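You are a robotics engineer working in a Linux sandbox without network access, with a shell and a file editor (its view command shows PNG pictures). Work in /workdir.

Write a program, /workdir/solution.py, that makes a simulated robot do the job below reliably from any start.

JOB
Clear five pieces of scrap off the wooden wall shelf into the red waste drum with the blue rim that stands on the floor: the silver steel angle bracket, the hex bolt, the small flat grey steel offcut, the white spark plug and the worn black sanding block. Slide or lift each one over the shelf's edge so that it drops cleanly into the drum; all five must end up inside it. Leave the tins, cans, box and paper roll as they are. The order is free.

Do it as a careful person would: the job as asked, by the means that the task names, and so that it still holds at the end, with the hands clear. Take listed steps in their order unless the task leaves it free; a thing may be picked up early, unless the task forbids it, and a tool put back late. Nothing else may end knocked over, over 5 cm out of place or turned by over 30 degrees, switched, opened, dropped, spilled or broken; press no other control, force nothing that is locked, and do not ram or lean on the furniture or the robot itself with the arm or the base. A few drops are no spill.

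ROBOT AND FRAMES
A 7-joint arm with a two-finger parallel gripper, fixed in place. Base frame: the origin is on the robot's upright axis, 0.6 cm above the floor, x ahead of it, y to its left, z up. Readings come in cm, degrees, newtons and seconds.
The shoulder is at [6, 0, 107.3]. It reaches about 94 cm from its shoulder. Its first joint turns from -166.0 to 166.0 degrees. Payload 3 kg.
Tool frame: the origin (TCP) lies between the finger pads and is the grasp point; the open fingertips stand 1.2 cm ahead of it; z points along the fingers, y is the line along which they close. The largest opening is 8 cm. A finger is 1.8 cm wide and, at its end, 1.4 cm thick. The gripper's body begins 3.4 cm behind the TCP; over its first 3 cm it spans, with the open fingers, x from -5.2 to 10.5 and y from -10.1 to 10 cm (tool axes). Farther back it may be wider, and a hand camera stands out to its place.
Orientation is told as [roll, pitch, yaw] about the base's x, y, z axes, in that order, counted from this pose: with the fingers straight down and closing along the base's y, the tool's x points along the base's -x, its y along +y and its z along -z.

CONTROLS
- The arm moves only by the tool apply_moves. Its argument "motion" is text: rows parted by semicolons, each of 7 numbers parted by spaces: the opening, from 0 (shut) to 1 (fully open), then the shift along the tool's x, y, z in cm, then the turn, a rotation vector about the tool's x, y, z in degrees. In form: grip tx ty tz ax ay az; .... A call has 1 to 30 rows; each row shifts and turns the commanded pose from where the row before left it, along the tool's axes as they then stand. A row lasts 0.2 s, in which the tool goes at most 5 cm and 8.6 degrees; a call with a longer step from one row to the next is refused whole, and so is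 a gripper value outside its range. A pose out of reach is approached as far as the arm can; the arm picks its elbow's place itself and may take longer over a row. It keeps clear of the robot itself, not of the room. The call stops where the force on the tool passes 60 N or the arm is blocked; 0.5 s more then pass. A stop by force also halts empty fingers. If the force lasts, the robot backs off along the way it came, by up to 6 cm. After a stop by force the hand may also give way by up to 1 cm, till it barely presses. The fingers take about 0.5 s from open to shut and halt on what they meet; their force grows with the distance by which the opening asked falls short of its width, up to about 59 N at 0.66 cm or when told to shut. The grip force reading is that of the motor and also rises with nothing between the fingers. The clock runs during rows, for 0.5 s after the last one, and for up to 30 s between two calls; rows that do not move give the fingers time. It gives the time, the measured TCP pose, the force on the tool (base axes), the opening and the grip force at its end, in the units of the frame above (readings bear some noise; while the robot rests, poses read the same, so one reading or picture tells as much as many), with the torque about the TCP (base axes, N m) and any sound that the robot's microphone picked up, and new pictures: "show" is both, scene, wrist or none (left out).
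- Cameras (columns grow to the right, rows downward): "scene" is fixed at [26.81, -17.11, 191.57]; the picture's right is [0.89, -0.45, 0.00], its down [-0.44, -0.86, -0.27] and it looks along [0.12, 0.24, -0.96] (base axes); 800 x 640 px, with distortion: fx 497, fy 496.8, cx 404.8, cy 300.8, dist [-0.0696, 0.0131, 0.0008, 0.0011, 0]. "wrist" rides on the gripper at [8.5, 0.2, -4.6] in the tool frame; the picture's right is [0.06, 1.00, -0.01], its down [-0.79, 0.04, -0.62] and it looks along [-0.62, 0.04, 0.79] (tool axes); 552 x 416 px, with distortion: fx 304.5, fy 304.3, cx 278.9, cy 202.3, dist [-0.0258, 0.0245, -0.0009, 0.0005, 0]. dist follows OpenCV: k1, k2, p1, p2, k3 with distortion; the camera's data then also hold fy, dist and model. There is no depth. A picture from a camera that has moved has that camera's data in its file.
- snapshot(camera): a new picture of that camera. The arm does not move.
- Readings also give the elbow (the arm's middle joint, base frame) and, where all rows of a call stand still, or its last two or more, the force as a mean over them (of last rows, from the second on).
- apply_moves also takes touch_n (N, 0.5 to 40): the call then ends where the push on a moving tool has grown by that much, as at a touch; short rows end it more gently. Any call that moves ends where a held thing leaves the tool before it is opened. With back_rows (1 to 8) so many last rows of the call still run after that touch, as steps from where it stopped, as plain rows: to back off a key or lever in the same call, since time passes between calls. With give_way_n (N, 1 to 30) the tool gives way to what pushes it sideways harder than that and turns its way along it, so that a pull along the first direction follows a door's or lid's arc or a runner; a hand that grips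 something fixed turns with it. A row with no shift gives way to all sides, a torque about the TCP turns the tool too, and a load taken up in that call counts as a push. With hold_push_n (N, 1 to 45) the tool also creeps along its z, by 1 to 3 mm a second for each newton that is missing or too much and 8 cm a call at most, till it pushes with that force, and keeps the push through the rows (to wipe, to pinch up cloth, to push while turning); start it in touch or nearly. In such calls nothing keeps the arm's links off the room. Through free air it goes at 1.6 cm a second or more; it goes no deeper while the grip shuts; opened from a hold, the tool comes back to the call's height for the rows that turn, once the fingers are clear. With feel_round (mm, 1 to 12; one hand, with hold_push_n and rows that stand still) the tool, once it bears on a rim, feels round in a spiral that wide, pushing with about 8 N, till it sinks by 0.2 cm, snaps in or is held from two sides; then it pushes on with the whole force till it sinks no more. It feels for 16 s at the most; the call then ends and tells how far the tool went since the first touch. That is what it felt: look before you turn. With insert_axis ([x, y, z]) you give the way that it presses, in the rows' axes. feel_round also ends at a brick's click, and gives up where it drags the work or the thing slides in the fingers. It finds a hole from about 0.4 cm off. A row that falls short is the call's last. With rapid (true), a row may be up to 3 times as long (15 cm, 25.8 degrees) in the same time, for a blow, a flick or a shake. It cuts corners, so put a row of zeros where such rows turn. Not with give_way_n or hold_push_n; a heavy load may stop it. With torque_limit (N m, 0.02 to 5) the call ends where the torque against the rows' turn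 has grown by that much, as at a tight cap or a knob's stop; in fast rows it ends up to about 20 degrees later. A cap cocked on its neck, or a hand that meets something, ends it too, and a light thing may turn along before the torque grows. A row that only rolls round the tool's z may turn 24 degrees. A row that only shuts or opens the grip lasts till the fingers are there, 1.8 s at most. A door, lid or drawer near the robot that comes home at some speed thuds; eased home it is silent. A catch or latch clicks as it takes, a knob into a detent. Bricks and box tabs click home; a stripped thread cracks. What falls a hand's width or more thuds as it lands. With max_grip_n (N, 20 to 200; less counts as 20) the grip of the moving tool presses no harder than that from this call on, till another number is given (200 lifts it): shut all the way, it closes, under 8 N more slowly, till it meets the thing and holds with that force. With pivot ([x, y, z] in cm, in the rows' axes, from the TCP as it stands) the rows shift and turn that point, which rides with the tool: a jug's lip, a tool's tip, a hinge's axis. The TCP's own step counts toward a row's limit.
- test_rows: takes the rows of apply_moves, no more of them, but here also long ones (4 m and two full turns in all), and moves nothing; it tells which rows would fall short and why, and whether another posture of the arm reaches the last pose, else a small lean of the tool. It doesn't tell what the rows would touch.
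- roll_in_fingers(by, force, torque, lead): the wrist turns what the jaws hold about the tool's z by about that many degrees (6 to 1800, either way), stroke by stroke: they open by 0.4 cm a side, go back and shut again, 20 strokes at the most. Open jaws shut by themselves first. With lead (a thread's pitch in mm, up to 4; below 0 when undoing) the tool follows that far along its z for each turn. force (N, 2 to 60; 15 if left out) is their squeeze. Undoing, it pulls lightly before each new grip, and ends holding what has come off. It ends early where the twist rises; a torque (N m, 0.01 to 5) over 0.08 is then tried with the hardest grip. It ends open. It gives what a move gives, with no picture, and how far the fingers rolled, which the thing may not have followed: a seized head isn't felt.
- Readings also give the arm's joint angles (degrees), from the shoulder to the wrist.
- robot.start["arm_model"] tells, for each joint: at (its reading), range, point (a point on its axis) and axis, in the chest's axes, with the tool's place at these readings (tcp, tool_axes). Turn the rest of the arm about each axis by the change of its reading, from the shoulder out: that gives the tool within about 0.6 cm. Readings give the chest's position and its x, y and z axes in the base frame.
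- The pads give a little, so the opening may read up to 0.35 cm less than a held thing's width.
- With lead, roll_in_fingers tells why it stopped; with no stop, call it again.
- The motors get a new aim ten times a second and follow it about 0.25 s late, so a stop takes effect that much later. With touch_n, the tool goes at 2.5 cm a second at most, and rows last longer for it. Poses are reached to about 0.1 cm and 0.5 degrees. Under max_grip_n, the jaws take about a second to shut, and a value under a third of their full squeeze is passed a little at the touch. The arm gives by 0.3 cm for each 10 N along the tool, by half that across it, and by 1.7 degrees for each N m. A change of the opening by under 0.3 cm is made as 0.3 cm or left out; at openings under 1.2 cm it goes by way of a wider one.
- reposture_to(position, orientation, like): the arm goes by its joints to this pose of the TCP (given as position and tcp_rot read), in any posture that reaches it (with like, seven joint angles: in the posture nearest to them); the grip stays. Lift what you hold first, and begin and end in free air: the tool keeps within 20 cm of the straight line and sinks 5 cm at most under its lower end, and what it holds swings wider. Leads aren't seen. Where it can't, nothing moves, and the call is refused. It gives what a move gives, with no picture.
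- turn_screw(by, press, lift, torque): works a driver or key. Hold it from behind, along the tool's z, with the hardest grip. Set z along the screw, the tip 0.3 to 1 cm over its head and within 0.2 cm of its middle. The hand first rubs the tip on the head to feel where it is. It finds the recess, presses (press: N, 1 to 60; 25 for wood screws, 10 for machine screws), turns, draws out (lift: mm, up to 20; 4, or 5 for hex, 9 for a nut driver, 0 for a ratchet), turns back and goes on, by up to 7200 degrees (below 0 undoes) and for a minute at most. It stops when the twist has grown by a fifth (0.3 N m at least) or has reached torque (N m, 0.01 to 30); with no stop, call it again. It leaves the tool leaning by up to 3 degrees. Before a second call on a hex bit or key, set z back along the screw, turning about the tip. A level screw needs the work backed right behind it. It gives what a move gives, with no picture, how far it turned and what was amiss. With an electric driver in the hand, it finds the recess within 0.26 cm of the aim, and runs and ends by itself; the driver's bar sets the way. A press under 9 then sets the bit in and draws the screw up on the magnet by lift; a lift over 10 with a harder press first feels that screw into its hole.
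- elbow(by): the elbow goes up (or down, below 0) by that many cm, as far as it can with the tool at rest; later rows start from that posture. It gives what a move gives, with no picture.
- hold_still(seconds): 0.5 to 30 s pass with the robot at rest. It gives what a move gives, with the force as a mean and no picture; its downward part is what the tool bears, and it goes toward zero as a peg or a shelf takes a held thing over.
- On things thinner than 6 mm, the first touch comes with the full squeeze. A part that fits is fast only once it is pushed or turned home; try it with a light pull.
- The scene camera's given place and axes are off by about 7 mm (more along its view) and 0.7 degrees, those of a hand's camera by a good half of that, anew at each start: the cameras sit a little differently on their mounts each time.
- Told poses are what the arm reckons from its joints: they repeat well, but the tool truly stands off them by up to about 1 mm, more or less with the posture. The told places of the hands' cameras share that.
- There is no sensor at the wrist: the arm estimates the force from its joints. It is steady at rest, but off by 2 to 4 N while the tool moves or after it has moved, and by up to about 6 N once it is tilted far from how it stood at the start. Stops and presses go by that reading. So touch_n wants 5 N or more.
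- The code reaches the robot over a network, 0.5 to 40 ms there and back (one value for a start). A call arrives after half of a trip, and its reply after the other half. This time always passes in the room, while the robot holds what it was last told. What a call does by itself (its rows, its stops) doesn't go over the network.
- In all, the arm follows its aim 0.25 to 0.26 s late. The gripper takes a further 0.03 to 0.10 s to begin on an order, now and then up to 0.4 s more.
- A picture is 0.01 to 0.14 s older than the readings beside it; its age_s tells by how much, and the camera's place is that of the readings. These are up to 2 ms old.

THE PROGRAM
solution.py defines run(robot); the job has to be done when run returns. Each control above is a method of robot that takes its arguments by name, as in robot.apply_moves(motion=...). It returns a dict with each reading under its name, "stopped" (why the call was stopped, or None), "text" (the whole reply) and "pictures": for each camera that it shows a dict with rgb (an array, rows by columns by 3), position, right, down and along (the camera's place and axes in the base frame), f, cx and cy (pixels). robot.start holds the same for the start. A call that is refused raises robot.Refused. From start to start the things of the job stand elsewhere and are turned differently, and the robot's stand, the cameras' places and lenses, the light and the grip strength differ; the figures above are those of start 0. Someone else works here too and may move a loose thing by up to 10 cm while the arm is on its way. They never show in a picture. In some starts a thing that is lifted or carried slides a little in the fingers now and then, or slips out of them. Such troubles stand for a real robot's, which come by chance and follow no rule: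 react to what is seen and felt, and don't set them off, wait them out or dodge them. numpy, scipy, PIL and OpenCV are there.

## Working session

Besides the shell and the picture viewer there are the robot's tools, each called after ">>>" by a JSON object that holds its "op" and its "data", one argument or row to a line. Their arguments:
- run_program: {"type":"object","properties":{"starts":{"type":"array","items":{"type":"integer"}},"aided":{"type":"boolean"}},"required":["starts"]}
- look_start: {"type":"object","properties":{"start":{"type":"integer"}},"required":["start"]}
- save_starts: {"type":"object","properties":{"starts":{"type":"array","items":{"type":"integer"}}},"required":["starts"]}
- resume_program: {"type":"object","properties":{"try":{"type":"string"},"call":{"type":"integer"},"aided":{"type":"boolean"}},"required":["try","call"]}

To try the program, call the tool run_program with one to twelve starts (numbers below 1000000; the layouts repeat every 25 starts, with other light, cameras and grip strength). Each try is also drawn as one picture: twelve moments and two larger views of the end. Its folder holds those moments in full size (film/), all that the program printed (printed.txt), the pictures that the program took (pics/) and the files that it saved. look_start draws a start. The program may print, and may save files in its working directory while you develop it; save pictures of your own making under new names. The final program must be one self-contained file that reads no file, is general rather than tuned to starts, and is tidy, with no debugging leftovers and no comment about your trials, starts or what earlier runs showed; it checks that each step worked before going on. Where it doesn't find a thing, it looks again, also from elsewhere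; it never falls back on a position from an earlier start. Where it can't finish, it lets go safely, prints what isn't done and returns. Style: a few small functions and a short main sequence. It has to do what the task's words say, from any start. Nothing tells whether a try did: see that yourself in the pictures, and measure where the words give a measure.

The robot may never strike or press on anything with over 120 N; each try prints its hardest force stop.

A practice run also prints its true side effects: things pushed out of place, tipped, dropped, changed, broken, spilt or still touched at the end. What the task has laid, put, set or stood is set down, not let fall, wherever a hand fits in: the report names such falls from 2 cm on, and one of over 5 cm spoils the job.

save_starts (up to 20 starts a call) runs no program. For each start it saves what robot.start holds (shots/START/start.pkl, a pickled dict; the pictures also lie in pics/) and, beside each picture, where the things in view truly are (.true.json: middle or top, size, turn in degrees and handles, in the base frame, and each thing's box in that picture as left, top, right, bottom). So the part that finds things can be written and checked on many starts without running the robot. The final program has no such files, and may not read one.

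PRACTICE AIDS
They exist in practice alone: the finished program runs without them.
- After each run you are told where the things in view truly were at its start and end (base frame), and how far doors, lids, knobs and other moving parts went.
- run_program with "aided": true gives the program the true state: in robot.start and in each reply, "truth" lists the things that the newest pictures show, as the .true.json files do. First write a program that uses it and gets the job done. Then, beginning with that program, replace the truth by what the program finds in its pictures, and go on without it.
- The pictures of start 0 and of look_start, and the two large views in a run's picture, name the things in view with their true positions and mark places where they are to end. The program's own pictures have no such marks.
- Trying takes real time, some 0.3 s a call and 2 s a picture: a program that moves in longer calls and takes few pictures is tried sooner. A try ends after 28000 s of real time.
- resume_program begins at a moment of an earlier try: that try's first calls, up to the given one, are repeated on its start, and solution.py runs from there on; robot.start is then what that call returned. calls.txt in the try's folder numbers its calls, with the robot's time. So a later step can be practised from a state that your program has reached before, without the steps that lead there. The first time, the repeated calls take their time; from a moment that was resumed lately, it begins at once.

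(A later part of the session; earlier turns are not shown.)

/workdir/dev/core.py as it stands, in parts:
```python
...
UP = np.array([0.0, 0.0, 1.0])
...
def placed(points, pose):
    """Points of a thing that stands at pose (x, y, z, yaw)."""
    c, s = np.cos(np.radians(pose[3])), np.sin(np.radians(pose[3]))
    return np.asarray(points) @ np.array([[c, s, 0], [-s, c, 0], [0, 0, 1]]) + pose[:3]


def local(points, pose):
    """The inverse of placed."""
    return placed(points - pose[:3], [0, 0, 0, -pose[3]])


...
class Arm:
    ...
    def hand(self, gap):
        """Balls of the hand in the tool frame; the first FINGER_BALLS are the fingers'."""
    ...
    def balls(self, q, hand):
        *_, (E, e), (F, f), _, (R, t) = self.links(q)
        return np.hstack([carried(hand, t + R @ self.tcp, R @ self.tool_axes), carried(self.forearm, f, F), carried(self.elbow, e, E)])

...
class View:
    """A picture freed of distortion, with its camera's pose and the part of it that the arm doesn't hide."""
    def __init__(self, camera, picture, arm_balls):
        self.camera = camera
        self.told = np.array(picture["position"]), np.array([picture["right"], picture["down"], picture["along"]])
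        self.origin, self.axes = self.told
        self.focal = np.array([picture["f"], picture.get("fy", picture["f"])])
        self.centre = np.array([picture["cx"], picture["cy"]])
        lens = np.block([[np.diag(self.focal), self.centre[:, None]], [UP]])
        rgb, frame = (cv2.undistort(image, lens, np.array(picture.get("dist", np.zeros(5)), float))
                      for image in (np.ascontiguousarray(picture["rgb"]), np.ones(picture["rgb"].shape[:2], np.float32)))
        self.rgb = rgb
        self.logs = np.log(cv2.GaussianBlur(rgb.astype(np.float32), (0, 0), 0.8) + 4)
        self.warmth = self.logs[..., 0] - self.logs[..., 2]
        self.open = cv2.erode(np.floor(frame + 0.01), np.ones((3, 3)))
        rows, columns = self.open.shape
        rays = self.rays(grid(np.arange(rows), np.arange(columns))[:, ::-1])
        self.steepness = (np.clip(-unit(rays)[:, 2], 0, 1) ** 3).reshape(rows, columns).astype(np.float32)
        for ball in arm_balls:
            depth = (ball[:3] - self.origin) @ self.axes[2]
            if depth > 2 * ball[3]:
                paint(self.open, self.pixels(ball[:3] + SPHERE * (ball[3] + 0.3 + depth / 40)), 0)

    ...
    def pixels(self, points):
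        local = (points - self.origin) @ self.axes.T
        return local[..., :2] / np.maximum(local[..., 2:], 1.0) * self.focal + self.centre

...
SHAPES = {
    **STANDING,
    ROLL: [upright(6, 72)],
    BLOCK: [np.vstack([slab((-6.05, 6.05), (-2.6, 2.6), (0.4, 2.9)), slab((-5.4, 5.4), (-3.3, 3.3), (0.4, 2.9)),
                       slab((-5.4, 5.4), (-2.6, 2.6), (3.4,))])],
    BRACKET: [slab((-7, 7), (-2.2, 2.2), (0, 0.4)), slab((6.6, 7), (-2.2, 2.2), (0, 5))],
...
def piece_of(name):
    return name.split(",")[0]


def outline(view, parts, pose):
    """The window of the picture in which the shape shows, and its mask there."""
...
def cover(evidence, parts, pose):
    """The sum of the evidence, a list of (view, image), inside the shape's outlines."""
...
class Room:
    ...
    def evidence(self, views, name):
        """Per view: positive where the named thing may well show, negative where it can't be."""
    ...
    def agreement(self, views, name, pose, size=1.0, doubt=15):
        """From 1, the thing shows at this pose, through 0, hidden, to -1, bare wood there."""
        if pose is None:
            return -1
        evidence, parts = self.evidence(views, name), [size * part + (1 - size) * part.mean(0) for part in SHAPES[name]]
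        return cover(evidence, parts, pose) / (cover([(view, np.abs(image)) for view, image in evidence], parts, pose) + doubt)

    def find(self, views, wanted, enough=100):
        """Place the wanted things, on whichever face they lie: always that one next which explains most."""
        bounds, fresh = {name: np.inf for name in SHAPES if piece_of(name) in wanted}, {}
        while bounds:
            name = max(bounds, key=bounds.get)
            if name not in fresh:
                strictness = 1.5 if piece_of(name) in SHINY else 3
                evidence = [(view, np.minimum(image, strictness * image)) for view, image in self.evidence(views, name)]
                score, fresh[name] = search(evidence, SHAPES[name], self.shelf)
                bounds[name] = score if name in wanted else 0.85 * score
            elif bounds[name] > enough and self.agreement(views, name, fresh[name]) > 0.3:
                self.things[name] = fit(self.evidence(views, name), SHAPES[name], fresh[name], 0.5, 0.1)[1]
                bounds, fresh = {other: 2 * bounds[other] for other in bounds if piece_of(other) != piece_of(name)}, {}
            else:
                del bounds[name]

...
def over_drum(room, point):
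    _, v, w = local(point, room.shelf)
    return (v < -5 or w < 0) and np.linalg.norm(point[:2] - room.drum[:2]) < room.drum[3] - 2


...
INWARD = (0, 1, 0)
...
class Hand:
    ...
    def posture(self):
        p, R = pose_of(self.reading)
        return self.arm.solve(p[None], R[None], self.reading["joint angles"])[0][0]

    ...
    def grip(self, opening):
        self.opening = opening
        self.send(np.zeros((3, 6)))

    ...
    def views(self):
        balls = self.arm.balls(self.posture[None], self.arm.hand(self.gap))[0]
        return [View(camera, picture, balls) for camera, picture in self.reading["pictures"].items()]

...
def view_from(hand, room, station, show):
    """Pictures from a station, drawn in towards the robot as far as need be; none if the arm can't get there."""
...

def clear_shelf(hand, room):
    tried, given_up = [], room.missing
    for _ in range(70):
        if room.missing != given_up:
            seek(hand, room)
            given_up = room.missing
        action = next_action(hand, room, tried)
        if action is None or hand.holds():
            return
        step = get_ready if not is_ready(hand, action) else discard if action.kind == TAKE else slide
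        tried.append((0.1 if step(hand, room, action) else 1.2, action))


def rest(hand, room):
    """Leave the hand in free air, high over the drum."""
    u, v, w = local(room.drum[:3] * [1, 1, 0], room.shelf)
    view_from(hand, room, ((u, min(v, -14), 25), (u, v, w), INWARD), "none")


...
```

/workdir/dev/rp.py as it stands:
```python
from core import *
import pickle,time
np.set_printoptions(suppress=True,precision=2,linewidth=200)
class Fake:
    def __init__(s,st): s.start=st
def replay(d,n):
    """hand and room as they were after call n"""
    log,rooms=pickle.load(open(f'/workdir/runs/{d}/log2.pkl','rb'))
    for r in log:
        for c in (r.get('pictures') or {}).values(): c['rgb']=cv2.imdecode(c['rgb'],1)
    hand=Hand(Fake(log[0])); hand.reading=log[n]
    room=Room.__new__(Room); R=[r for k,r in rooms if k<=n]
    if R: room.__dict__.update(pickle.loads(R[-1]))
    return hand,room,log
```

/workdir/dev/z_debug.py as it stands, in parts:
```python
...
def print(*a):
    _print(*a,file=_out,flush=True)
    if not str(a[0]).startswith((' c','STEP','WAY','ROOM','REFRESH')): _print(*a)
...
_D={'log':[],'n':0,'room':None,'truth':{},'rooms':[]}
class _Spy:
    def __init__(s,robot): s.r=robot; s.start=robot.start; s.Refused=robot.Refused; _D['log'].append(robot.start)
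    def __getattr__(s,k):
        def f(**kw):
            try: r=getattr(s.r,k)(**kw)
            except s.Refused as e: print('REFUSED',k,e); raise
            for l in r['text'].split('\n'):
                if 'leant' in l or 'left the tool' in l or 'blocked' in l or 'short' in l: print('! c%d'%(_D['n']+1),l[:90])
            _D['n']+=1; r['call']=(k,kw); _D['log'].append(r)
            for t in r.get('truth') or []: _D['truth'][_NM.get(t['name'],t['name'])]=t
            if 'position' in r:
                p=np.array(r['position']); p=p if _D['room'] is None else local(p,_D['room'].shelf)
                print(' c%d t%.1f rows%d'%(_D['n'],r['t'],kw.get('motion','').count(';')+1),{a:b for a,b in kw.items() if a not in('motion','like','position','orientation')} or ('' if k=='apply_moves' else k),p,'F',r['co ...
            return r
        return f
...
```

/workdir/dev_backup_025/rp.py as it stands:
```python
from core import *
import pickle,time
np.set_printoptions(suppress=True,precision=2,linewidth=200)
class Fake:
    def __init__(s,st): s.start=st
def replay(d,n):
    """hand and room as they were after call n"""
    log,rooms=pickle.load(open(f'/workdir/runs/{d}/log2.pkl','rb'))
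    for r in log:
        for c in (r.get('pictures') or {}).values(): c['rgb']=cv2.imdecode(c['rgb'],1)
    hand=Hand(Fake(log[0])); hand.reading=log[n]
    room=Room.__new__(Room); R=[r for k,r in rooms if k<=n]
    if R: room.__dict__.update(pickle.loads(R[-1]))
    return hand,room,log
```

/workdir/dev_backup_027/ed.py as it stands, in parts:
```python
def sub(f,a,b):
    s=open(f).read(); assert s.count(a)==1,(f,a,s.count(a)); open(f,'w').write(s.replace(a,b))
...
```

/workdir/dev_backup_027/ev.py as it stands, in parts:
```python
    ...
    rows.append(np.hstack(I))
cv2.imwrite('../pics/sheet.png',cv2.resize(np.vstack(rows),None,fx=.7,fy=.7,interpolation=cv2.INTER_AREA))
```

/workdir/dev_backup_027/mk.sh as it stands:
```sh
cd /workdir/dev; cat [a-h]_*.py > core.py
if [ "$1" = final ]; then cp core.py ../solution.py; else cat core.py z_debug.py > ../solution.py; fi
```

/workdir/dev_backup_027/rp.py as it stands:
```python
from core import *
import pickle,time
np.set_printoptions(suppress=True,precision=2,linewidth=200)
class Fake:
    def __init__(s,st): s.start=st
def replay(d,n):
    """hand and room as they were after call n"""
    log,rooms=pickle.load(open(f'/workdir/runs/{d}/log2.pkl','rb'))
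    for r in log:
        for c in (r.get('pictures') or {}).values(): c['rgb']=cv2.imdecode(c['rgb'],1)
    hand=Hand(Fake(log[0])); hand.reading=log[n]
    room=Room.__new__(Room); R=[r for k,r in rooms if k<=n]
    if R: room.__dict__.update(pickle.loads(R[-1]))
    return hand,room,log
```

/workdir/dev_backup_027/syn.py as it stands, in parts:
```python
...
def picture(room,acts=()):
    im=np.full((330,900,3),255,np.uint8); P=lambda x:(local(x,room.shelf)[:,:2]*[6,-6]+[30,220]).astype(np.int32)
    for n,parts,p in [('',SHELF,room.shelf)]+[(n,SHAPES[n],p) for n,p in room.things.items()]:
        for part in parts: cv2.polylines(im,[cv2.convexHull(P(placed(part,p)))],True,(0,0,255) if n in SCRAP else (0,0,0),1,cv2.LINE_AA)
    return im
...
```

```bash
cd /workdir/dev; python - <<'E'
from ed import *
sub('d_things.py','''    def find(self, views, wanted, enough=100):''','''    def plausible(self, views, name, pose):
        """Whether the thing shows at this pose; of a piece, more than half must show in some view."""
        shares = [cover([(view, np.float32(image > 0))], SHAPES[name], pose) / (outline(view, SHAPES[name], pose)[1].sum() + 30)
                  for view, image in self.evidence(views, name)]
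        return self.agreement(views, name, pose) > 0.3 and (piece_of(name) not in SCRAP or max(shares) > 0.5)

    def find(self, views, wanted, enough=100):''')
sub('d_things.py','self.agreement(views, name, fresh[name]) > 0.3:','self.plausible(views, name, fresh[name]):')
sub('h_main.py','''def clear_shelf(hand, room):
    tried, given_up = [], room.missing
''','''def clear_shelf(hand, room):
    """Take step after step, each chosen anew from what was last seen, till no piece can be brought any further."""
    tried, given_up = [], []
''')
sub('h_main.py','''    """Leave the hand in free air, high over the drum."""
    u, v, w = local(room.drum[:3] * [1, 1, 0], room.shelf)
    view_from(hand, room, ((u, min(v, -14), 25), (u, v, w), INWARD), "none")
''','''    """Leave the hand open in free air, high over the drum."""
    u, v, w = local(room.drum[:3] * [1, 1, 0], room.shelf)
    view_from(hand, room, ((u, min(v, -14), 25), (u, v, w), INWARD), "none")
    if over_drum(room, hand.position):
        hand.grip(8)
''')
sub('h_main.py','''    clear_shelf(hand, room)
    rest(hand, room)
    if room.left:
        print("Not done: not known to be in the drum:", ", ".join(room.left))''','''    for _ in range(2):
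        clear_shelf(hand, room)
        rest(hand, room)
        if not room.left:
            return
    print("Not done: not known to be in the drum:", ", ".join(room.left))''')
s=open('a_base.py').read()
open('a_base.py','w').write('''"""Clears five pieces of scrap off the wall shelf into the waste drum.

The cameras find the shelf, the drum and all that is on the shelf by fitting shapes to their outlines. Each piece is
looked at again from close by, drawn out with a fingertip if the hand doesn't fit round it, picked up, lowered into
the drum and let go there. Lengths are in cm, angles in degrees. The shelf's frame has u along its front edge from
the left, v towards the wall and w up from its top.
"""
'''+s)
sub('c_view.py','        self.rgb = rgb\n','')
sub('z_debug.py','class _Spy:','''_vi=View.__init__
def _vinit(s,camera,picture,balls):
    _vi(s,camera,picture,balls); s.rgb=cv2.undistort(np.ascontiguousarray(picture['rgb']),np.block([[np.diag(s.focal), s.centre[:, None]], [UP]]),np.array(picture['dist'],float))
View.__init__=_vinit
class _Spy:''')
sub('rp.py','class Fake:','''_vi=View.__init__
def _vinit(s,camera,picture,balls):
    _vi(s,camera,picture,balls); s.rgb=cv2.undistort(np.ascontiguousarray(picture['rgb']),np.block([[np.diag(s.focal), s.centre[:, None]], [UP]]),np.array(picture['dist'],float))
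View.__init__=_vinit
class Fake:''')
E
sh mk.sh; python -c "import core"; python -m pyflakes core.py 2>&1 | head
```

```text
python3.13: No module named pyflakes
```

>>> {"op": "run_program", "data": {
  "starts": [48,49,50,51,52,54,55,56,57,58,59,62],
  "aided": true
}}

```text
start 48: the program ran to its end; ended at 344 s after 144 calls; force stops 0; side effects: none; picture: runs/030_start48/film.png
truly, at the start (base frame, cm): steel bracket middle [77.8, 11.2, 95.1], turned 43.0 degrees; waste drum middle [44.1, 2.3, 27.7], turned 50.0 degrees; hex bolt middle [58.7, 24.6, 93.4], turned -47.0 degrees; steel offcut middle [69.1, 14.4, 92.8], turned -161.0 degrees; spark plug middle [47.6, 41.3, 93.4], turned -40.0 degrees; sanding block middle [23.7, 58.0, 94.3], turned 159.0 degrees
truly, at the end (base frame, cm): steel bracket middle [40.8, -4.9, 6.1], turned -106.0 degrees; waste drum middle [44.1, 2.3, 27.7], turned 50.0 degrees; hex bolt middle [47.5, -5.9, 2.2], turned 170.0 degrees; steel offcut middle [52.9, 2.6, 1.5], turned 118.0 degrees; spark plug middle [48.2, -0.7, 2.2], turned 111.0 degrees; sanding block middle [40.6, 5.1, 3.0], turned 98.0 degrees; primer can middle [69.8, 32.9, 102.6], turned -39.0 degrees; abrasive discs box middle [59.1, 41.5, 106.1], turned -15.0 degrees

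start 49: the program ran to its end; ended at 303 s after 134 calls; force stops 0; side effects: none; picture: runs/030_start49/film.png
truly, at the start (base frame, cm): steel bracket middle [76.6, 11.5, 94.1], turned -34.0 degrees; waste drum middle [47.8, 7.1, 27.7], turned 135.0 degrees; hex bolt middle [62.5, 21.9, 92.5], turned -48.0 degrees; steel offcut middle [58.0, 24.0, 91.8], turned -138.0 degrees; spark plug middle [46.0, 33.4, 92.4], turned -45.0 degrees; sanding block middle [24.6, 59.4, 93.3], turned 167.0 degrees
truly, at the end (base frame, cm): steel bracket middle [52.5, 14.9, 3.1], turned -59.0 degrees; waste drum middle [47.8, 7.1, 27.7], turned 135.0 degrees; hex bolt middle [59.9, 0.2, 1.3], turned -9.0 degrees; steel offcut middle [53.7, 19.6, 0.5], turned -32.0 degrees; spark plug middle [43.3, 2.4, 1.2], turned 34.0 degrees; sanding block middle [39.6, -0.1, 2.1], turned 124.0 degrees; primer can middle [73.4, 29.3, 101.6], turned -2.0 degrees; abrasive discs box middle [67.1, 37.9, 105.1], turned -32.0 degrees; cavity wax can middle [60.5, 47.4, 101.6], turned -37.0 degrees; seam sealer tin middle [49.6, 52.1, 98.6], turned -50.0 degrees

start 50: the program ran to its end; ended at 342 s after 133 calls; force stops 0; side effects: none; picture: runs/030_start50/film.png
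truly, at the start (base frame, cm): steel bracket middle [83.0, 1.1, 93.9], turned -20.0 degrees; waste drum middle [45.8, -32.0, 28.7], turned 24.0 degrees; hex bolt middle [68.5, 13.7, 92.3], turned -35.0 degrees; steel offcut middle [62.4, 16.9, 91.5], turned 36.0 degrees; spark plug middle [56.2, 31.4, 92.2], turned -39.0 degrees; sanding block middle [25.9, 50.4, 93.1], turned -89.0 degrees
truly, at the end (base frame, cm): steel bracket middle [45.8, -26.4, 2.7], turned -88.0 degrees; waste drum middle [45.8, -32.0, 28.7], turned 24.0 degrees; hex bolt middle [48.4, -39.6, 1.1], turned -63.0 degrees; spark plug middle [43.5, -29.5, 1.4], turned 93.0 degrees; sanding block middle [35.9, -30.5, 2.1], turned 82.0 degrees

start 51: the program ran to its end; ended at 333 s after 134 calls; force stops 0; side effects: none; picture: runs/030_start51/film.png
truly, at the start (base frame, cm): steel bracket middle [78.9, 32.3, 94.6], turned 8.0 degrees; waste drum middle [46.4, 1.3, 30.6], turned -80.0 degrees; hex bolt middle [64.0, 31.3, 92.9], turned -41.0 degrees; steel offcut middle [67.9, 21.4, 92.2], turned 114.0 degrees; spark plug middle [46.1, 42.1, 92.9], turned -42.0 degrees; sanding block middle [28.8, 62.8, 93.8], turned 20.0 degrees; seam sealer tin middle [47.0, 54.0, 99.1], turned -53.0 degrees; zinc spray can middle [38.7, 75.0, 102.1], turned -22.0 degrees; combination spanner middle [48.0, 75.7, 128.1], turned 49.0 degrees; abrasive discs box middle [65.0, 48.2, 105.6], turned -42.0 degrees; combination spanner middle [43.9, 79.4, 128.6], turned -130.0 degrees; cavity wax can middle [62.0, 59.1, 102.1], turned 7.0 degrees; combination spanner middle [39.8, 83.0, 129.1], turned -133.0 degrees; stone chip tin middle [17.1, 81.7, 95.6], turned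 -20.0 degrees; combination spanner middle [35.7, 86.7, 129.5], turned 140.0 degrees
truly, at the end (base frame, cm): steel bracket middle [50.1, 7.0, 5.7], turned -151.0 degrees; waste drum middle [46.4, 1.3, 30.6], turned -80.0 degrees; hex bolt middle [41.1, -7.9, 2.9], turned -123.0 degrees; steel offcut middle [44.8, -7.0, 1.1], turned -26.0 degrees; spark plug middle [35.5, -6.9, 1.7], turned 23.0 degrees; sanding block middle [46.6, 0.9, 2.6], turned -44.0 degrees

start 52: the program ran to its end; ended at 342 s after 139 calls; force stops 0; side effects: none; picture: runs/030_start52/film.png
truly, at the start (base frame, cm): steel bracket middle [63.2, 18.7, 93.8], turned -9.0 degrees; waste drum middle [38.5, -22.7, 30.5], turned -71.0 degrees; hex bolt middle [56.5, 28.9, 92.1], turned -57.0 degrees; steel offcut middle [69.9, 28.3, 91.4], turned -12.0 degrees; spark plug middle [38.7, 38.6, 92.1], turned -41.0 degrees; sanding block middle [8.6, 69.1, 93.0], turned -138.0 degrees; seam sealer tin middle [40.0, 54.0, 98.3], turned -19.0 degrees; zinc spray can middle [31.9, 73.1, 101.3], turned 20.0 degrees; cavity wax can middle [51.7, 51.9, 101.3], turned -23.0 degrees; combination spanner middle [40.6, 72.4, 127.3], turned 49.0 degrees; combination spanner middle [36.5, 76.0, 127.8], turned -130.0 degrees; combination spanner middle [32.4, 79.7, 128.2], turned -133.0 degrees; abrasive discs box middle [60.4, 47.2, 104.8], turned -31.0 degrees; combination spanner middle [28.3, 83.4, 128.7], turned 140.0 degrees; combination spanner middle [24.2, 87.0, 129.2], turned -42.0 degrees; stone chip tin middle [2.8, 80.9, 94.8], turned 16.0 degrees
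truly, at the end (base frame, cm): steel bracket middle [36.5, -14.3, 2.6], turned -78.0 degrees; waste drum middle [38.5, -22.7, 30.5], turned -71.0 degrees; hex bolt middle [38.4, -34.4, 1.0], turned 99.0 degrees; steel offcut middle [49.7, -31.2, 0.3], turned 34.0 degrees; spark plug middle [32.9, -22.3, 0.9], turned -151.0 degrees; sanding block middle [28.2, -15.2, 3.8], turned -126.0 degrees

start 54: the program ran to its end; ended at 343 s after 145 calls; force stops 0; side effects: none; picture: runs/030_start54/film.png
truly, at the start (base frame, cm): steel bracket middle [76.2, 22.2, 94.2], turned -125.0 degrees; waste drum middle [47.2, -2.3, 30.0], turned 27.0 degrees; hex bolt middle [57.7, 22.0, 92.5], turned -61.0 degrees; steel offcut middle [58.1, 29.4, 91.8], turned -6.0 degrees; spark plug middle [45.9, 39.4, 92.5], turned -44.0 degrees; sanding block middle [12.8, 64.3, 93.4], turned -115.0 degrees; abrasive discs box middle [60.7, 42.4, 105.2], turned -34.0 degrees; seam sealer tin middle [35.3, 51.1, 98.7], turned -2.0 degrees; cavity wax can middle [50.8, 49.0, 101.7], turned -4.0 degrees; primer can middle [68.9, 31.6, 101.7], turned -66.0 degrees
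truly, at the end (base frame, cm): steel bracket middle [44.2, 5.4, 4.9], turned -117.0 degrees; waste drum middle [47.2, -2.3, 30.0], turned 27.0 degrees; hex bolt middle [32.8, -9.2, 1.3], turned -64.0 degrees; steel offcut middle [56.2, -1.1, 0.6], turned -48.0 degrees; spark plug middle [46.7, -1.4, 1.3], turned -101.0 degrees; sanding block middle [37.5, -1.8, 2.2], turned 106.0 degrees; primer can middle [68.9, 31.6, 101.7], turned -66.0 degrees; abrasive discs box middle [60.7, 42.4, 105.2], turned -34.0 degrees; masking paper roll middle [86.6, 18.1, 127.7], turned -87.0 degrees

start 55: the program ran to its end; ended at 335 s after 157 calls; force stops 0; side effects: none; picture: runs/030_start55/film.png
truly, at the start (base frame, cm): steel bracket middle [68.6, 18.2, 94.5], turned 90.0 degrees; waste drum middle [59.6, 0.9, 27.9], turned 60.0 degrees; hex bolt middle [57.3, 20.7, 92.9], turned -24.0 degrees; steel offcut middle [52.6, 18.4, 92.2], turned 72.0 degrees; spark plug middle [40.7, 31.9, 92.8], turned -40.0 degrees; sanding block middle [16.3, 59.7, 93.7], turned -117.0 degrees; abrasive discs box middle [60.5, 39.2, 105.5], turned -28.0 degrees; seam sealer tin middle [41.6, 46.2, 99.0], turned -73.0 degrees; primer can middle [71.5, 36.6, 102.0], turned -8.0 degrees
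truly, at the end (base frame, cm): steel bracket middle [56.2, 0.2, 3.5], turned -4.0 degrees; waste drum middle [59.6, 0.9, 27.9], turned 60.0 degrees; hex bolt middle [71.6, -3.9, 2.9], turned -153.0 degrees; steel offcut middle [59.1, -1.7, 0.9], turned 48.0 degrees; spark plug middle [58.2, -6.8, 1.6], turned 133.0 degrees; sanding block middle [63.0, 6.2, 2.5], turned 155.0 degrees; masking paper roll middle [85.1, 20.1, 128.0], turned -45.0 degrees; abrasive discs box middle [60.5, 39.2, 105.5], turned -28.0 degrees; primer can middle [71.5, 36.6, 102.0], turned -8.0 degrees

start 56: the program ran to its end; ended at 347 s after 150 calls; force stops 0; side effects: none; picture: runs/030_start56/film.png
truly, at the start (base frame, cm): steel bracket middle [70.3, 20.7, 94.5], turned 41.0 degrees; waste drum middle [47.2, -1.0, 27.4], turned -180.0 degrees; hex bolt middle [55.7, 21.0, 92.8], turned -49.0 degrees; steel offcut middle [54.8, 14.8, 92.1], turned -32.0 degrees; spark plug middle [40.0, 32.8, 92.8], turned -44.0 degrees; sanding block middle [24.2, 71.0, 93.7], turned 55.0 degrees; seam sealer tin middle [42.2, 49.7, 99.0], turned -5.0 degrees; abrasive discs box middle [59.5, 38.0, 105.5], turned -59.0 degrees; cavity wax can middle [57.1, 50.8, 102.0], turned -26.0 degrees; zinc spray can middle [30.2, 61.4, 102.0], turned -14.0 degrees; combination spanner middle [43.5, 66.2, 128.0], turned 46.0 degrees; combination spanner middle [39.6, 70.0, 128.4], turned -133.0 degrees; primer can middle [71.8, 34.1, 102.0], turned -35.0 degrees; combination spanner middle [35.6, 73.8, 128.9], turned -136.0 degrees; combination spanner middle [31.7, 77.7, 129.4], turned 137.0 degrees; masking tape roll middle [52.6, 55.6, 152.3], turned -44.0 degrees
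truly, at the end (base frame, cm): steel bracket middle [45.1, 0.0, 3.2], turned -60.0 degrees; waste drum middle [47.2, -1.0, 27.4], turned -180.0 degrees; hex bolt middle [44.9, 11.1, 1.5], turned -88.0 degrees; steel offcut middle [37.6, 4.2, 0.9], turned -115.0 degrees; spark plug middle [46.3, -12.5, 1.5], turned 146.0 degrees; sanding block middle [54.7, 7.5, 2.4], turned -41.0 degrees; abrasive discs box middle [59.5, 38.0, 105.5], turned -59.0 degrees; primer can middle [71.8, 34.1, 102.0], turned -35.0 degrees; masking paper roll middle [83.4, 17.9, 128.0], turned 3.0 degrees

start 57: the program ran to its end; ended at 343 s after 147 calls; force stops 0; side effects: none; picture: runs/030_start57/film.png
truly, at the start (base frame, cm): steel bracket middle [66.5, -48.8, 94.4], turned 50.0 degrees; waste drum middle [40.2, -49.8, 27.7], turned 13.0 degrees; hex bolt middle [59.6, -22.4, 92.7], turned -87.0 degrees; steel offcut middle [70.5, -32.6, 92.0], turned -48.0 degrees; spark plug middle [63.8, -0.9, 92.7], turned -83.0 degrees; sanding block middle [48.6, 44.5, 93.6], turned -75.0 degrees; seam sealer tin middle [58.6, 11.9, 98.9], turned -83.0 degrees; zinc spray can middle [66.1, 25.2, 101.9], turned -80.0 degrees; combination spanner middle [79.2, 21.8, 127.9], turned 7.0 degrees; combination spanner middle [78.6, 27.3, 128.4], turned -171.0 degrees; combination spanner middle [77.9, 32.7, 128.9], turned -175.0 degrees; cavity wax can middle [79.7, -0.1, 101.9], turned -96.0 degrees; combination spanner middle [77.3, 38.2, 129.3], turned 98.0 degrees; abrasive discs box middle [77.3, -12.1, 105.4], turned -87.0 degrees
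truly, at the end (base frame, cm): steel bracket middle [33.0, -56.3, 1.0], turned 128.0 degrees; waste drum middle [40.2, -49.8, 27.7], turned 13.0 degrees; hex bolt middle [35.1, -36.0, 2.6], turned -167.0 degrees; steel offcut middle [35.5, -41.1, 0.8], turned -179.0 degrees; spark plug middle [47.6, -50.4, 1.5], turned -60.0 degrees; sanding block middle [40.5, -49.2, 2.4], turned -154.0 degrees; primer can middle [75.3, -22.0, 101.9], turned -26.0 degrees; masking paper roll middle [81.2, -42.5, 127.9], turned -88.0 degrees
! drum not seen c139

start 58: the program ran to its end; ended at 329 s after 148 calls; force stops 0; side effects: none; picture: runs/030_start58/film.png
truly, at the start (base frame, cm): steel bracket middle [85.9, -4.1, 95.4], turned -55.0 degrees; waste drum middle [70.6, -14.5, 29.0], turned -41.0 degrees; hex bolt middle [65.9, 12.3, 93.8], turned -39.0 degrees; steel offcut middle [59.0, 11.6, 93.1], turned -75.0 degrees; spark plug middle [56.7, 30.5, 93.7], turned -51.0 degrees; sanding block middle [28.4, 56.4, 94.6], turned -27.0 degrees; abrasive discs box middle [72.3, 28.7, 106.4], turned -49.0 degrees; primer can middle [76.9, 19.3, 102.9], turned -68.0 degrees; seam sealer tin middle [45.4, 43.3, 99.9], turned -20.0 degrees; cavity wax can middle [62.6, 40.1, 102.9], turned -41.0 degrees
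truly, at the end (base frame, cm): steel bracket middle [59.4, -14.7, 4.2], turned -26.0 degrees; waste drum middle [70.6, -14.5, 29.0], turned -41.0 degrees; hex bolt middle [80.7, -12.0, 2.5], turned -28.0 degrees; spark plug middle [79.1, -6.3, 2.5], turned 12.0 degrees; sanding block middle [70.1, -15.4, 3.4], turned -92.0 degrees; primer can middle [76.9, 19.3, 102.9], turned -68.0 degrees; masking paper roll middle [91.7, 6.3, 128.9], turned -71.0 degrees

start 59: the program ran to its end; ended at 380 s after 159 calls; force stops 0; side effects: combination spanner on the floor; picture: runs/030_start59/film.png
truly, at the start (base frame, cm): steel bracket middle [74.6, 23.0, 94.3], turned 10.0 degrees; waste drum middle [50.9, -10.0, 27.8], turned 104.0 degrees; hex bolt middle [62.5, 25.1, 92.6], turned -32.0 degrees; steel offcut middle [59.1, 35.8, 91.9], turned -161.0 degrees; spark plug middle [46.1, 36.6, 92.6], turned -48.0 degrees; sanding block middle [31.4, 71.8, 93.5], turned 55.0 degrees; seam sealer tin middle [42.2, 48.8, 98.8], turned -3.0 degrees; zinc spray can middle [39.9, 66.1, 101.8], turned -53.0 degrees
truly, at the end (base frame, cm): steel bracket middle [44.3, -7.2, 3.1], turned -52.0 degrees; waste drum middle [50.9, -10.0, 27.8], turned 104.0 degrees; hex bolt middle [50.6, 5.6, 1.4], turned -12.0 degrees; steel offcut middle [57.9, 1.6, 0.7], turned 63.0 degrees; spark plug middle [56.3, -15.0, 1.3], turned -31.0 degrees; sanding block middle [62.5, -1.2, 4.1], turned -51.0 degrees; primer can middle [72.2, 33.7, 101.8], turned -61.0 degrees

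start 62: the program ran to its end; ended at 315 s after 125 calls; force stops 0; side effects: none; picture: runs/030_start62/film.png
truly, at the start (base frame, cm): steel bracket middle [77.7, 0.8, 93.9], turned -169.0 degrees; waste drum middle [40.5, -18.0, 30.8], turned -33.0 degrees; hex bolt middle [58.0, 17.9, 92.3], turned -38.0 degrees; steel offcut middle [34.9, 34.5, 91.6], turned 168.0 degrees; spark plug middle [41.5, 29.2, 92.2], turned -44.0 degrees; sanding block middle [21.9, 53.0, 93.1], turned -58.0 degrees
truly, at the end (base frame, cm): steel bracket middle [39.5, -22.6, 2.8], turned 27.0 degrees; waste drum middle [40.5, -18.0, 30.8], turned -33.0 degrees; hex bolt middle [51.4, -24.3, 1.2], turned -43.0 degrees; steel offcut middle [51.8, -27.2, 0.5], turned 31.0 degrees; spark plug middle [35.0, -27.1, 1.5], turned 102.0 degrees; sanding block middle [38.3, -12.6, 2.0], turned 44.0 degrees
```

```bash
cd /workdir/runs; for d in 030_*; do echo -n "$d $(grep -c thud $d/debug.txt); "; done; echo; grep "STEP\|WAY\|thud\|ROOM" 030_start59/debug.txt | cut -c1-330; ls 030_start59 030_start59/film 030_start59/pics
```

```text
030_start48 5; 030_start49 5; 030_start50 5; 030_start51 5; 030_start52 5; 030_start54 5; 030_start55 5; 030_start56 5; 030_start57 5; 030_start58 5; 030_start59 5; 030_start62 5; 
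WAY t0.1 [(55, -20, 31), (60, -9, 28)] spare 3.8 
WAY t0.1 [(60, -9, 28), (62, -10, 31), (79, -5, 36)] spare 3.8 
WAY t0.1 [(78, -5, 36), (46, -4, 36), (43, -3, 33)] spare 2.9 
WAY t0.1 [(43, -3, 33), (43, -4, 36), (25, -6, 35), (22, -6, 30)] spare 1.5 
WAY t0.3 [(22, -6, 30), (25, -5, 33), (89, -8, 35), (95, -9, 26)] spare 1.5 
WAY t0.1 [(95, -9, 26), (97, -11, 31), (107, -6, 33), (107, -3, 31)] spare 2.1 
WAY t0.1 [(107, -3, 31), (106, -5, 34), (96, -24, 27)] spare 2.1 
ROOM t44 [ -8.9   90.8   91.79 -47.46] drum (array([114.54, -23.95, -34.76]), np.float64(20.0)) {'big tin': (65.3, 9.4), 'box': (85.3, 25.1), 'small tin': (29.7, 12.4), 'can 1': (51.2, 19.3), 'can 2': (96.9, 21.2), 'can 3': (75.3, 20.7), 'paper roll': (121.8, 22.6), 'sanding block': (41.2, 16.9), 'angle bracket': (106.4, 15.8), 
STEP t0.2 take hex bolt cost 1.5 at [-0.5  0.   1.5] z [0.46 0.11] cam 14 gap 3.0 spare 1.5 
WAY t0.2 [(95, -24, 27), (94, 6, 7)] spare 3.7 
STEP t0.1 take hex bolt cost 1.1 at [-0.5  0.   1.5] z [0.45 0.14] cam 18 gap 3.0 spare 2.2 
WAY t1.0 [(94, 7, 4), (98, 6, 6), (114, -12, 3), (122, -20, -2), (123, -27, -19)] spare 2.6 hazard 15 of 60 cm
 c40 t106.2 rows3  [109.52 -23.09 -51.84] F [0.0, 0.4, 3.0] gap 7.99 0.1  [('heard', 'thud')]
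STEP t0.1 take steel offcut cost 1.7 at [-0.4 -0.   1.4] z [0.07 0.35] cam -102 gap 4.2 spare 2.0 
WAY t0.2 [(123, -27, -19), (113, -2, 10), (86, 11, 7)] spare 3.7 
STEP t0.1 take steel offcut cost 1.7 at [-0.4 -0.   1.4] z [0.07 0.35] cam -101 gap 4.2 spare 2.1 
WAY t1.4 [(86, 11, 2), (89, 12, 6), (108, 6, 8), (118, -12, 2), (120, -19, -12), (119, -16, -19)] spare 0.6 hazard 15 of 69 cm
 c60 t154.4 rows3  [117.93 -24.45 -51.69] F [1.8, 1.8, 2.0] gap 7.96 0.0  [('heard', 'thud')]
STEP t0.1 take spark plug cost 2.6 at [-1.1  0.   1.4] z [-0.06  0.35] cam -80 gap 3.4 spare 1.8 
WAY t0.2 [(119, -16, -19), (110, -20, -9), (101, -12, 5), (78, -2, 7)] spare 4.2 
STEP t0.1 take spark plug cost 2.8 at [-2.4  0.   1.4] z [-0.06  0.35] cam -81 gap 3.4 spare 2.9 
WAY t1.0 [(77, -1, 4), (82, 3, 5), (106, 5, 9), (118, -16, 4), (122, -23, -19)] spare 1.9 hazard 18 of 83 cm
 c80 t207.3 rows3  [115.06 -23.29 -51.6 ] F [1.1, -0.5, 1.3] gap 7.99 0.2  [('heard', 'thud')]
STEP t4.3 drag angle bracket cost 3.7 at [-1.3  0.7  1.8] z [-0.04  0.26] cam -87 gap 0.0 spare 2.2 SHIFT [-3.42 -9.4 ]
WAY t0.2 [(122, -23, -19), (128, -9, 4), (117, 6, 10), (105, 13, 7)] spare 3.7 
STEP t4.2 drag angle bracket cost 3.6 at [-1.3  0.6  1.8] z [-0.05  0.31] cam -83 gap 0.0 spare 2.4 SHIFT [-3.42 -9.4 ]
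STEP t0.1 take angle bracket cost 0.5 at [ 6.8 -0.   3.9] z [ 0.1  -0.07] cam -33 gap 2.2 spare 2.3 
WAY t0.2 [(102, 4, 7), (105, 6, 11), (107, 7, 9)] spare 3.4 
STEP t0.1 take angle bracket cost 0.5 at [ 6.8 -0.   3.9] z [ 0.1  -0.07] cam -33 gap 2.2 spare 2.3 
WAY t0.8 [(106, 12, 7), (105, 11, 7), (117, -4, 11), (125, -13, -1), (119, -24, -19)] spare 2.3 hazard 14 of 59 cm
 c116 t287.5 rows3  [114.95 -23.78 -51.79] F [2.5, 0.7, 1.8] gap 7.99 0.1  [('heard', 'thud')]
STEP t2.6 drag sanding block cost 5.7 at [-1.9  0.4  4.8] z [-0.05  0.14] cam -125 gap 0.0 spare 2.0 SHIFT [ 3.42 -9.4 ]
WAY t0.3 [(119, -24, -19), (115, -6, 14), (71, 8, 30), (44, 10, 23), (40, 14, 10)] spare 3.2 
STEP t2.5 drag sanding block cost 5.7 at [-1.9  0.4  4.8] z [-0.06  0.11] cam -128 gap 0.0 spare 1.8 SHIFT [ 3.42 -9.4 ]
STEP t0.1 take sanding block cost 0.6 at [0.1 0.  2. ] z [-0.05  0.24] cam -77 gap 8.0 spare 2.8 
WAY t0.1 [(45, 5, 10), (45, 6, 7)] spare 2.5 
STEP t0.1 take sanding block cost 0.7 at [ 0.1 -0.   2. ] z [-0.05  0.24] cam -78 gap 8.0 spare 2.7 
WAY t1.2 [(45, 6, 5), (49, 7, 13), (61, 10, 20), (78, 8, 17), (90, 8, 9), (116, -13, 7), (119, -26, -19)] spare 1.0 hazard 32 of 117 cm
 c154 t371.0 rows3  [114.48 -22.78 -51.91] F [2.3, 0.9, 0.6] gap 7.99 0.2  [('heard', 'thud')]
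STEP none t0.0
WAY t0.1 [(119, -26, -19), (115, -19, 16)] spare 6.0 
030_start59:
calls.txt
debug.txt
film
film.png
fit_027.jpg
fit_038.jpg
fit_046.jpg
fit_058.jpg
fit_067.jpg
fit_078.jpg
fit_087.jpg
fit_100.jpg
fit_104.jpg
fit_114.jpg
fit_124.jpg
fit_137.jpg
fit_140.jpg
fit_152.jpg
log2.pkl
pics
printed.txt
solution.py

030_start59/film:
00_0s.png
01_15s.png
02_32s.png
03_84s.png
04_111s.png
05_132s.png
06_175s.png
07_219s.png
08_254s.png
09_304s.png
10_334s.png
11_380s.png

030_start59/pics:
000_scene.json
000_scene.png
000_wrist.json
000_wrist.png
001_scene.json
001_scene.png
001_wrist.json
001_wrist.png
003_wrist.json
003_wrist.png
007_scene.json
007_scene.png
007_wrist.json
007_wrist.png
010_wrist.json
010_wrist.png
015_scene.json
015_scene.png
015_wrist.json
015_wrist.png
020_wrist.json
020_wrist.png
025_scene.json
025_scene.png
025_wrist.json
025_wrist.png
028_wrist.json
028_wrist.png
032_scene.json
032_scene.png
032_wrist.json
032_wrist.png
046_scene.json
046_scene.png
046_wrist.json
046_wrist.png
057_scene.json
057_scene.png
057_wrist.json
057_wrist.png
071_scene.json
071_scene.png
071_wrist.json
071_wrist.png
082_scene.json
082_scene.png
082_wrist.json
082_wrist.png
095_scene.json
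095_scene.png
095_wrist.json
095_wrist.png
106_scene.json
106_scene.png
106_wrist.json
106_wrist.png
120_scene.json
120_scene.png
120_wrist.json
120_wrist.png
124_scene.json
124_scene.png
124_wrist.json
124_wrist.png
135_scene.json
135_scene.png
135_wrist.json
135_wrist.png
147_scene.json
147_scene.png
147_wrist.json
147_wrist.png
161_scene.json
161_scene.png
161_wrist.json
161_wrist.png
164_scene.json
164_scene.png
164_wrist.json
164_wrist.png
177_scene.json
177_scene.png
177_wrist.json
177_wrist.png
```

View /workdir/runs/030_start59/film.png

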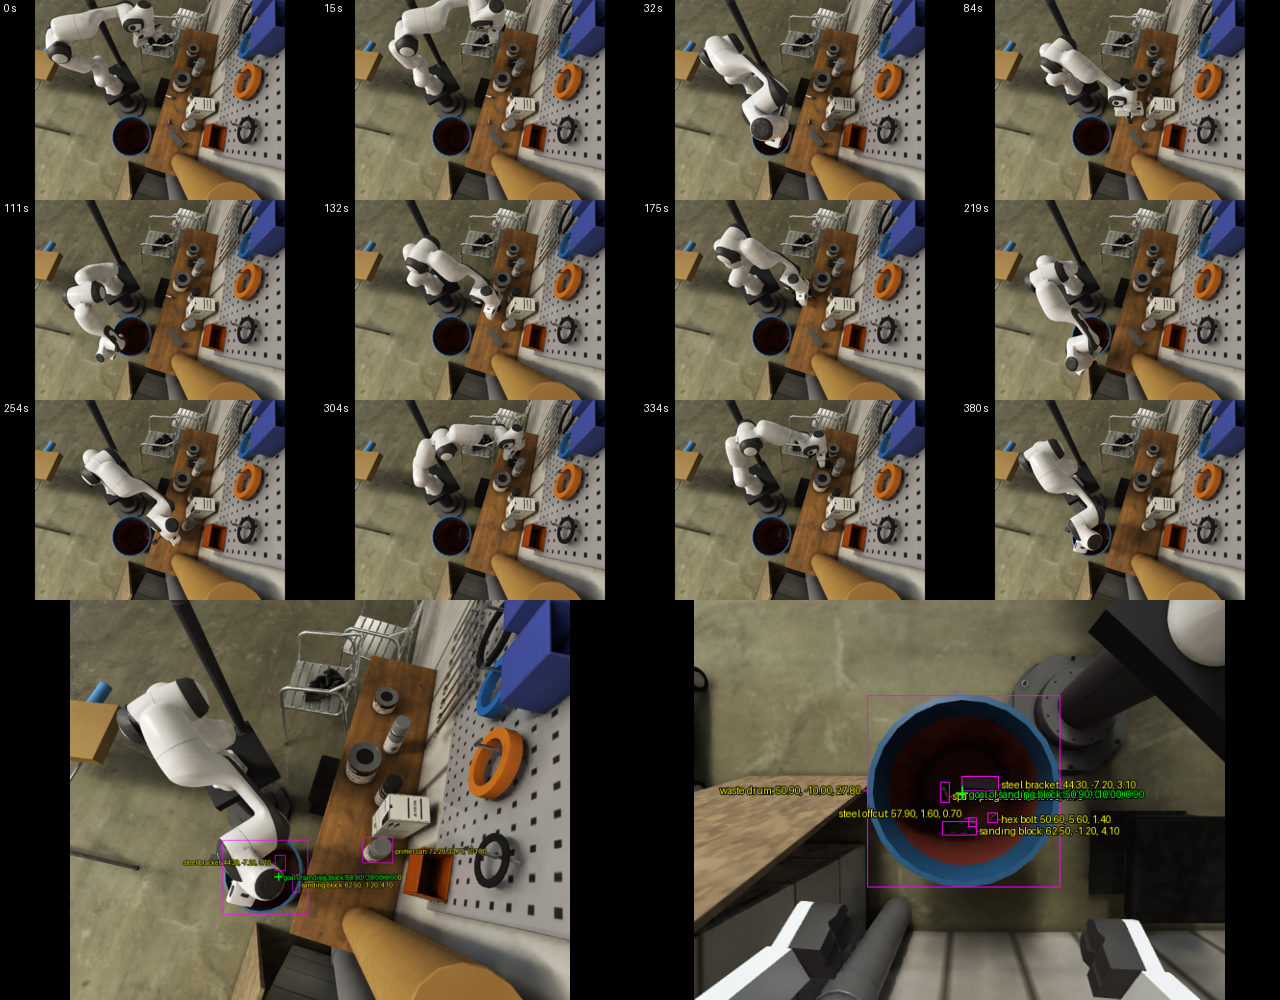

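```bash
cd /workdir/dev; python - <<'E'
from rp import *
hand,room,log=replay('030_start59',150)
for n,r in enumerate(log):
    T=[t for t in r.get('truth') or [] if 'spanner' in t['name']]
    if r.get('pictures'): print(n,r['t'],sorted(tuple(local(np.array(t['centre']),room.shelf).round(1).tolist()) for t in T))
I=[]
for n in [n for n,r in enumerate(log) if 'scene' in (r.get('pictures') or {})]:
    hand.reading=log[n]; v=[v for v in hand.views() if v.camera=='scene'][0]
    c=v.pixels(placed([35,30,25],room.shelf)).astype(int); im=np.pad(v.rgb,((120,120),(120,120),(0,0)))[c[1]:c[1]+240,c[0]:c[0]+240,::-1].copy(); cv2.putText(im,str(n),(5,20),0,.7,(0,255,255),2); I.append(im)
while len(I)%5: I.append(I[0]*0)
cv2.imwrite('../pics/sheet.png',np.vstack([np.hstack(I[i:i+5]) for i in range(0,len(I),5)]))
E
```

```text
0 0.0 []
1 1.4 []
3 3.7 [(39.5, 30.2, 37.4), (45.0, 30.1, 36.9), (50.5, 30.2, 36.5), (56.0, 30.2, 36.0)]
6 8.9 [(50.5, 30.2, 36.5), (56.0, 30.2, 36.0)]
9 14.8 [(23.0, 30.1, 38.9), (28.5, 30.2, 38.4), (34.0, 30.1, 37.9), (39.5, 30.2, 37.4), (45.0, 30.1, 36.9), (50.5, 30.2, 36.5), (56.0, 30.2, 36.0)]
13 19.8 [(17.5, 30.1, 39.4), (23.0, 30.1, 38.9), (28.5, 30.2, 38.4), (34.0, 30.1, 37.9), (39.5, 30.2, 37.4), (45.0, 30.1, 36.9)]
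17 27.6 []
21 32.5 []
24 36.2 []
27 71.0 []
38 89.6 []
46 118.4 []
58 138.7 []
67 165.9 []
78 191.5 []
87 224.7 []
100 249.0 []
104 254.1 []
114 272.1 []
124 306.0 [(23.0, 30.1, 38.9), (28.5, 30.2, 38.4), (34.0, 30.1, 37.9), (39.5, 30.2, 37.4), (45.0, 30.1, 36.9), (50.5, 30.2, 36.5), (56.0, 30.2, 36.0)]
137 329.0 [(23.0, 30.1, 38.9), (28.5, 30.2, 38.4), (34.0, 30.1, 37.9), (39.5, 30.2, 37.4), (45.0, 30.1, 36.9), (50.5, 30.2, 36.5), (56.0, 30.2, 36.0)]
140 333.7 [(28.5, 30.2, 38.4), (34.0, 30.1, 37.9), (39.5, 30.2, 37.4), (45.0, 30.1, 36.9), (50.5, 30.2, 36.5), (56.0, 30.2, 36.0)]
152 355.4 []
```

View /workdir/pics/sheet.png

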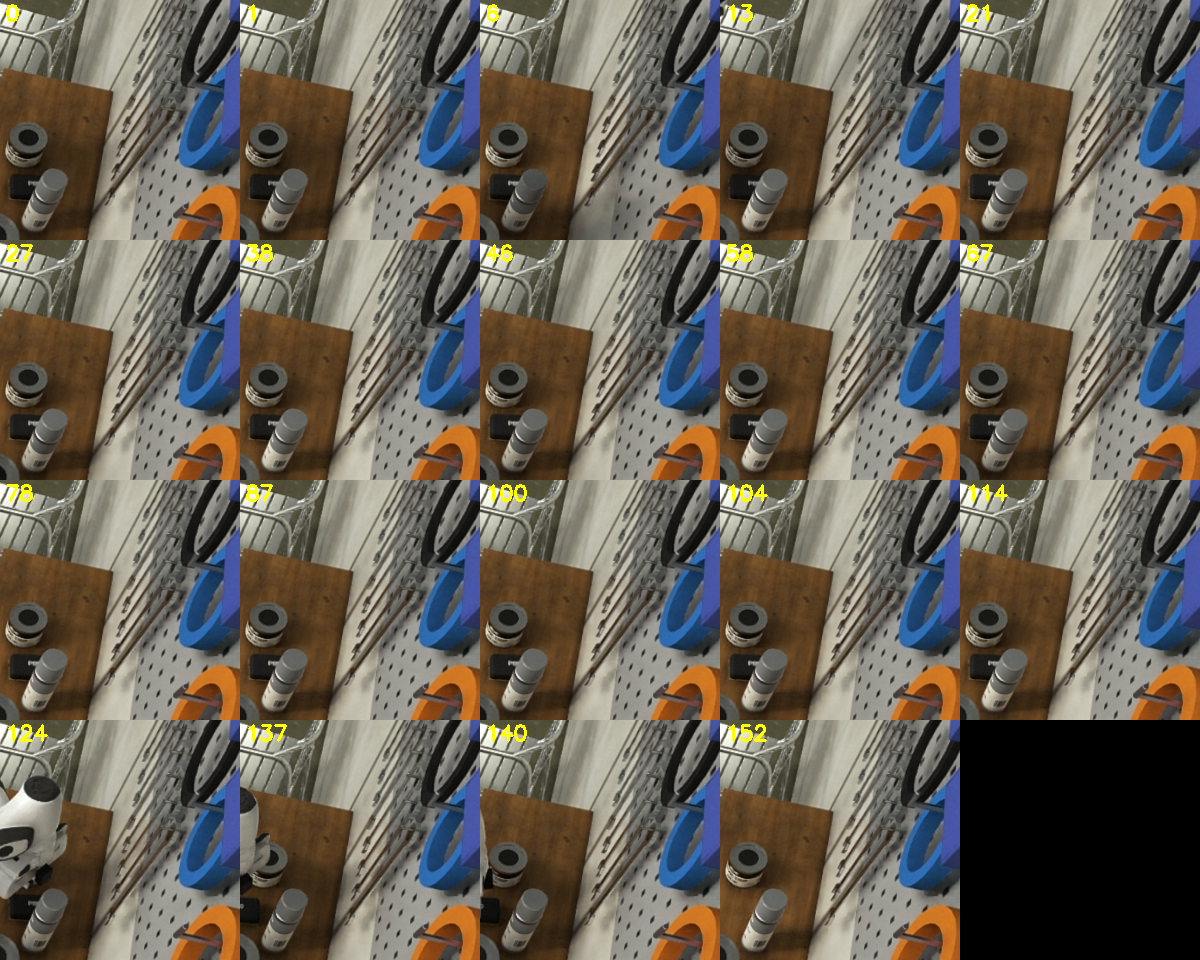

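```bash
cd /workdir/dev; python - <<'E'
from rp import *
for d in ('027_start34','024_start9','030_start58'):
    hand,room,log=replay(d,100); S=set()
    for r in log: S|={tuple(local(np.array(t['centre']),room.shelf).round(0).tolist()) for t in r.get('truth') or [] if 'spanner' in t['name']}
    print(d,sorted(S))
hand,room,log=replay('030_start59',150)
I=[]
for n in [n for n,r in enumerate(log) if 'scene' in (r.get('pictures') or {})]:
    hand.reading=log[n]; v=[v for v in hand.views() if v.camera=='scene'][0]
    c=v.pixels(placed([20,30,38],room.shelf)).astype(int); im=cv2.resize(np.pad(v.rgb,((40,40),(40,40),(0,0)))[c[1]:c[1]+80,c[0]:c[0]+80,::-1],None,fx=3,fy=3,interpolation=cv2.INTER_CUBIC); cv2.putText(im,str(n),(5,20),0,.7,(0,255,255),2); I.append(im)
while len(I)%5: I.append(I[0]*0)
cv2.imwrite('../pics/sheet.png',np.vstack([np.hstack(I[i:i+5]) for i in range(0,len(I),5)]))
m=[]
for n,r in enumerate(log):
    hand.reading=r; B=hand.arm.balls(hand.posture[None],hand.arm.hand(8))[0]; L=local(B[:,:3],room.shelf)
    m.append((np.linalg.norm(L-L.clip([15,29,22],[58,33,50]),axis=1)-B[:,3]).min())
print('nearest to spanners',min(m),np.argmin(m)); print([(n,r['heard']) for n,r in enumerate(log) if r.get('heard')])
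E
```

```text
027_start34 [(23.0, 30.0, 39.0), (29.0, 30.0, 38.0), (34.0, 30.0, 38.0), (40.0, 30.0, 37.0), (45.0, 30.0, 37.0), (51.0, 30.0, 37.0), (56.0, 30.0, 36.0)]
024_start9 [(18.0, 30.0, 39.0), (23.0, 30.0, 39.0), (29.0, 30.0, 38.0), (34.0, 30.0, 38.0), (40.0, 30.0, 37.0), (45.0, 30.0, 37.0), (51.0, 30.0, 37.0), (56.0, 30.0, 36.0)]
030_start58 [(18.0, 30.0, 39.0), (23.0, 30.0, 39.0), (29.0, 30.0, 38.0), (34.0, 30.0, 38.0), (40.0, 30.0, 37.0), (45.0, 30.0, 37.0), (51.0, 30.0, 36.0), (56.0, 30.0, 36.0)]
nearest to spanners 9.220298384605167 127
[(40, 'thud'), (60, 'thud'), (80, 'thud'), (116, 'thud'), (154, 'thud')]
```

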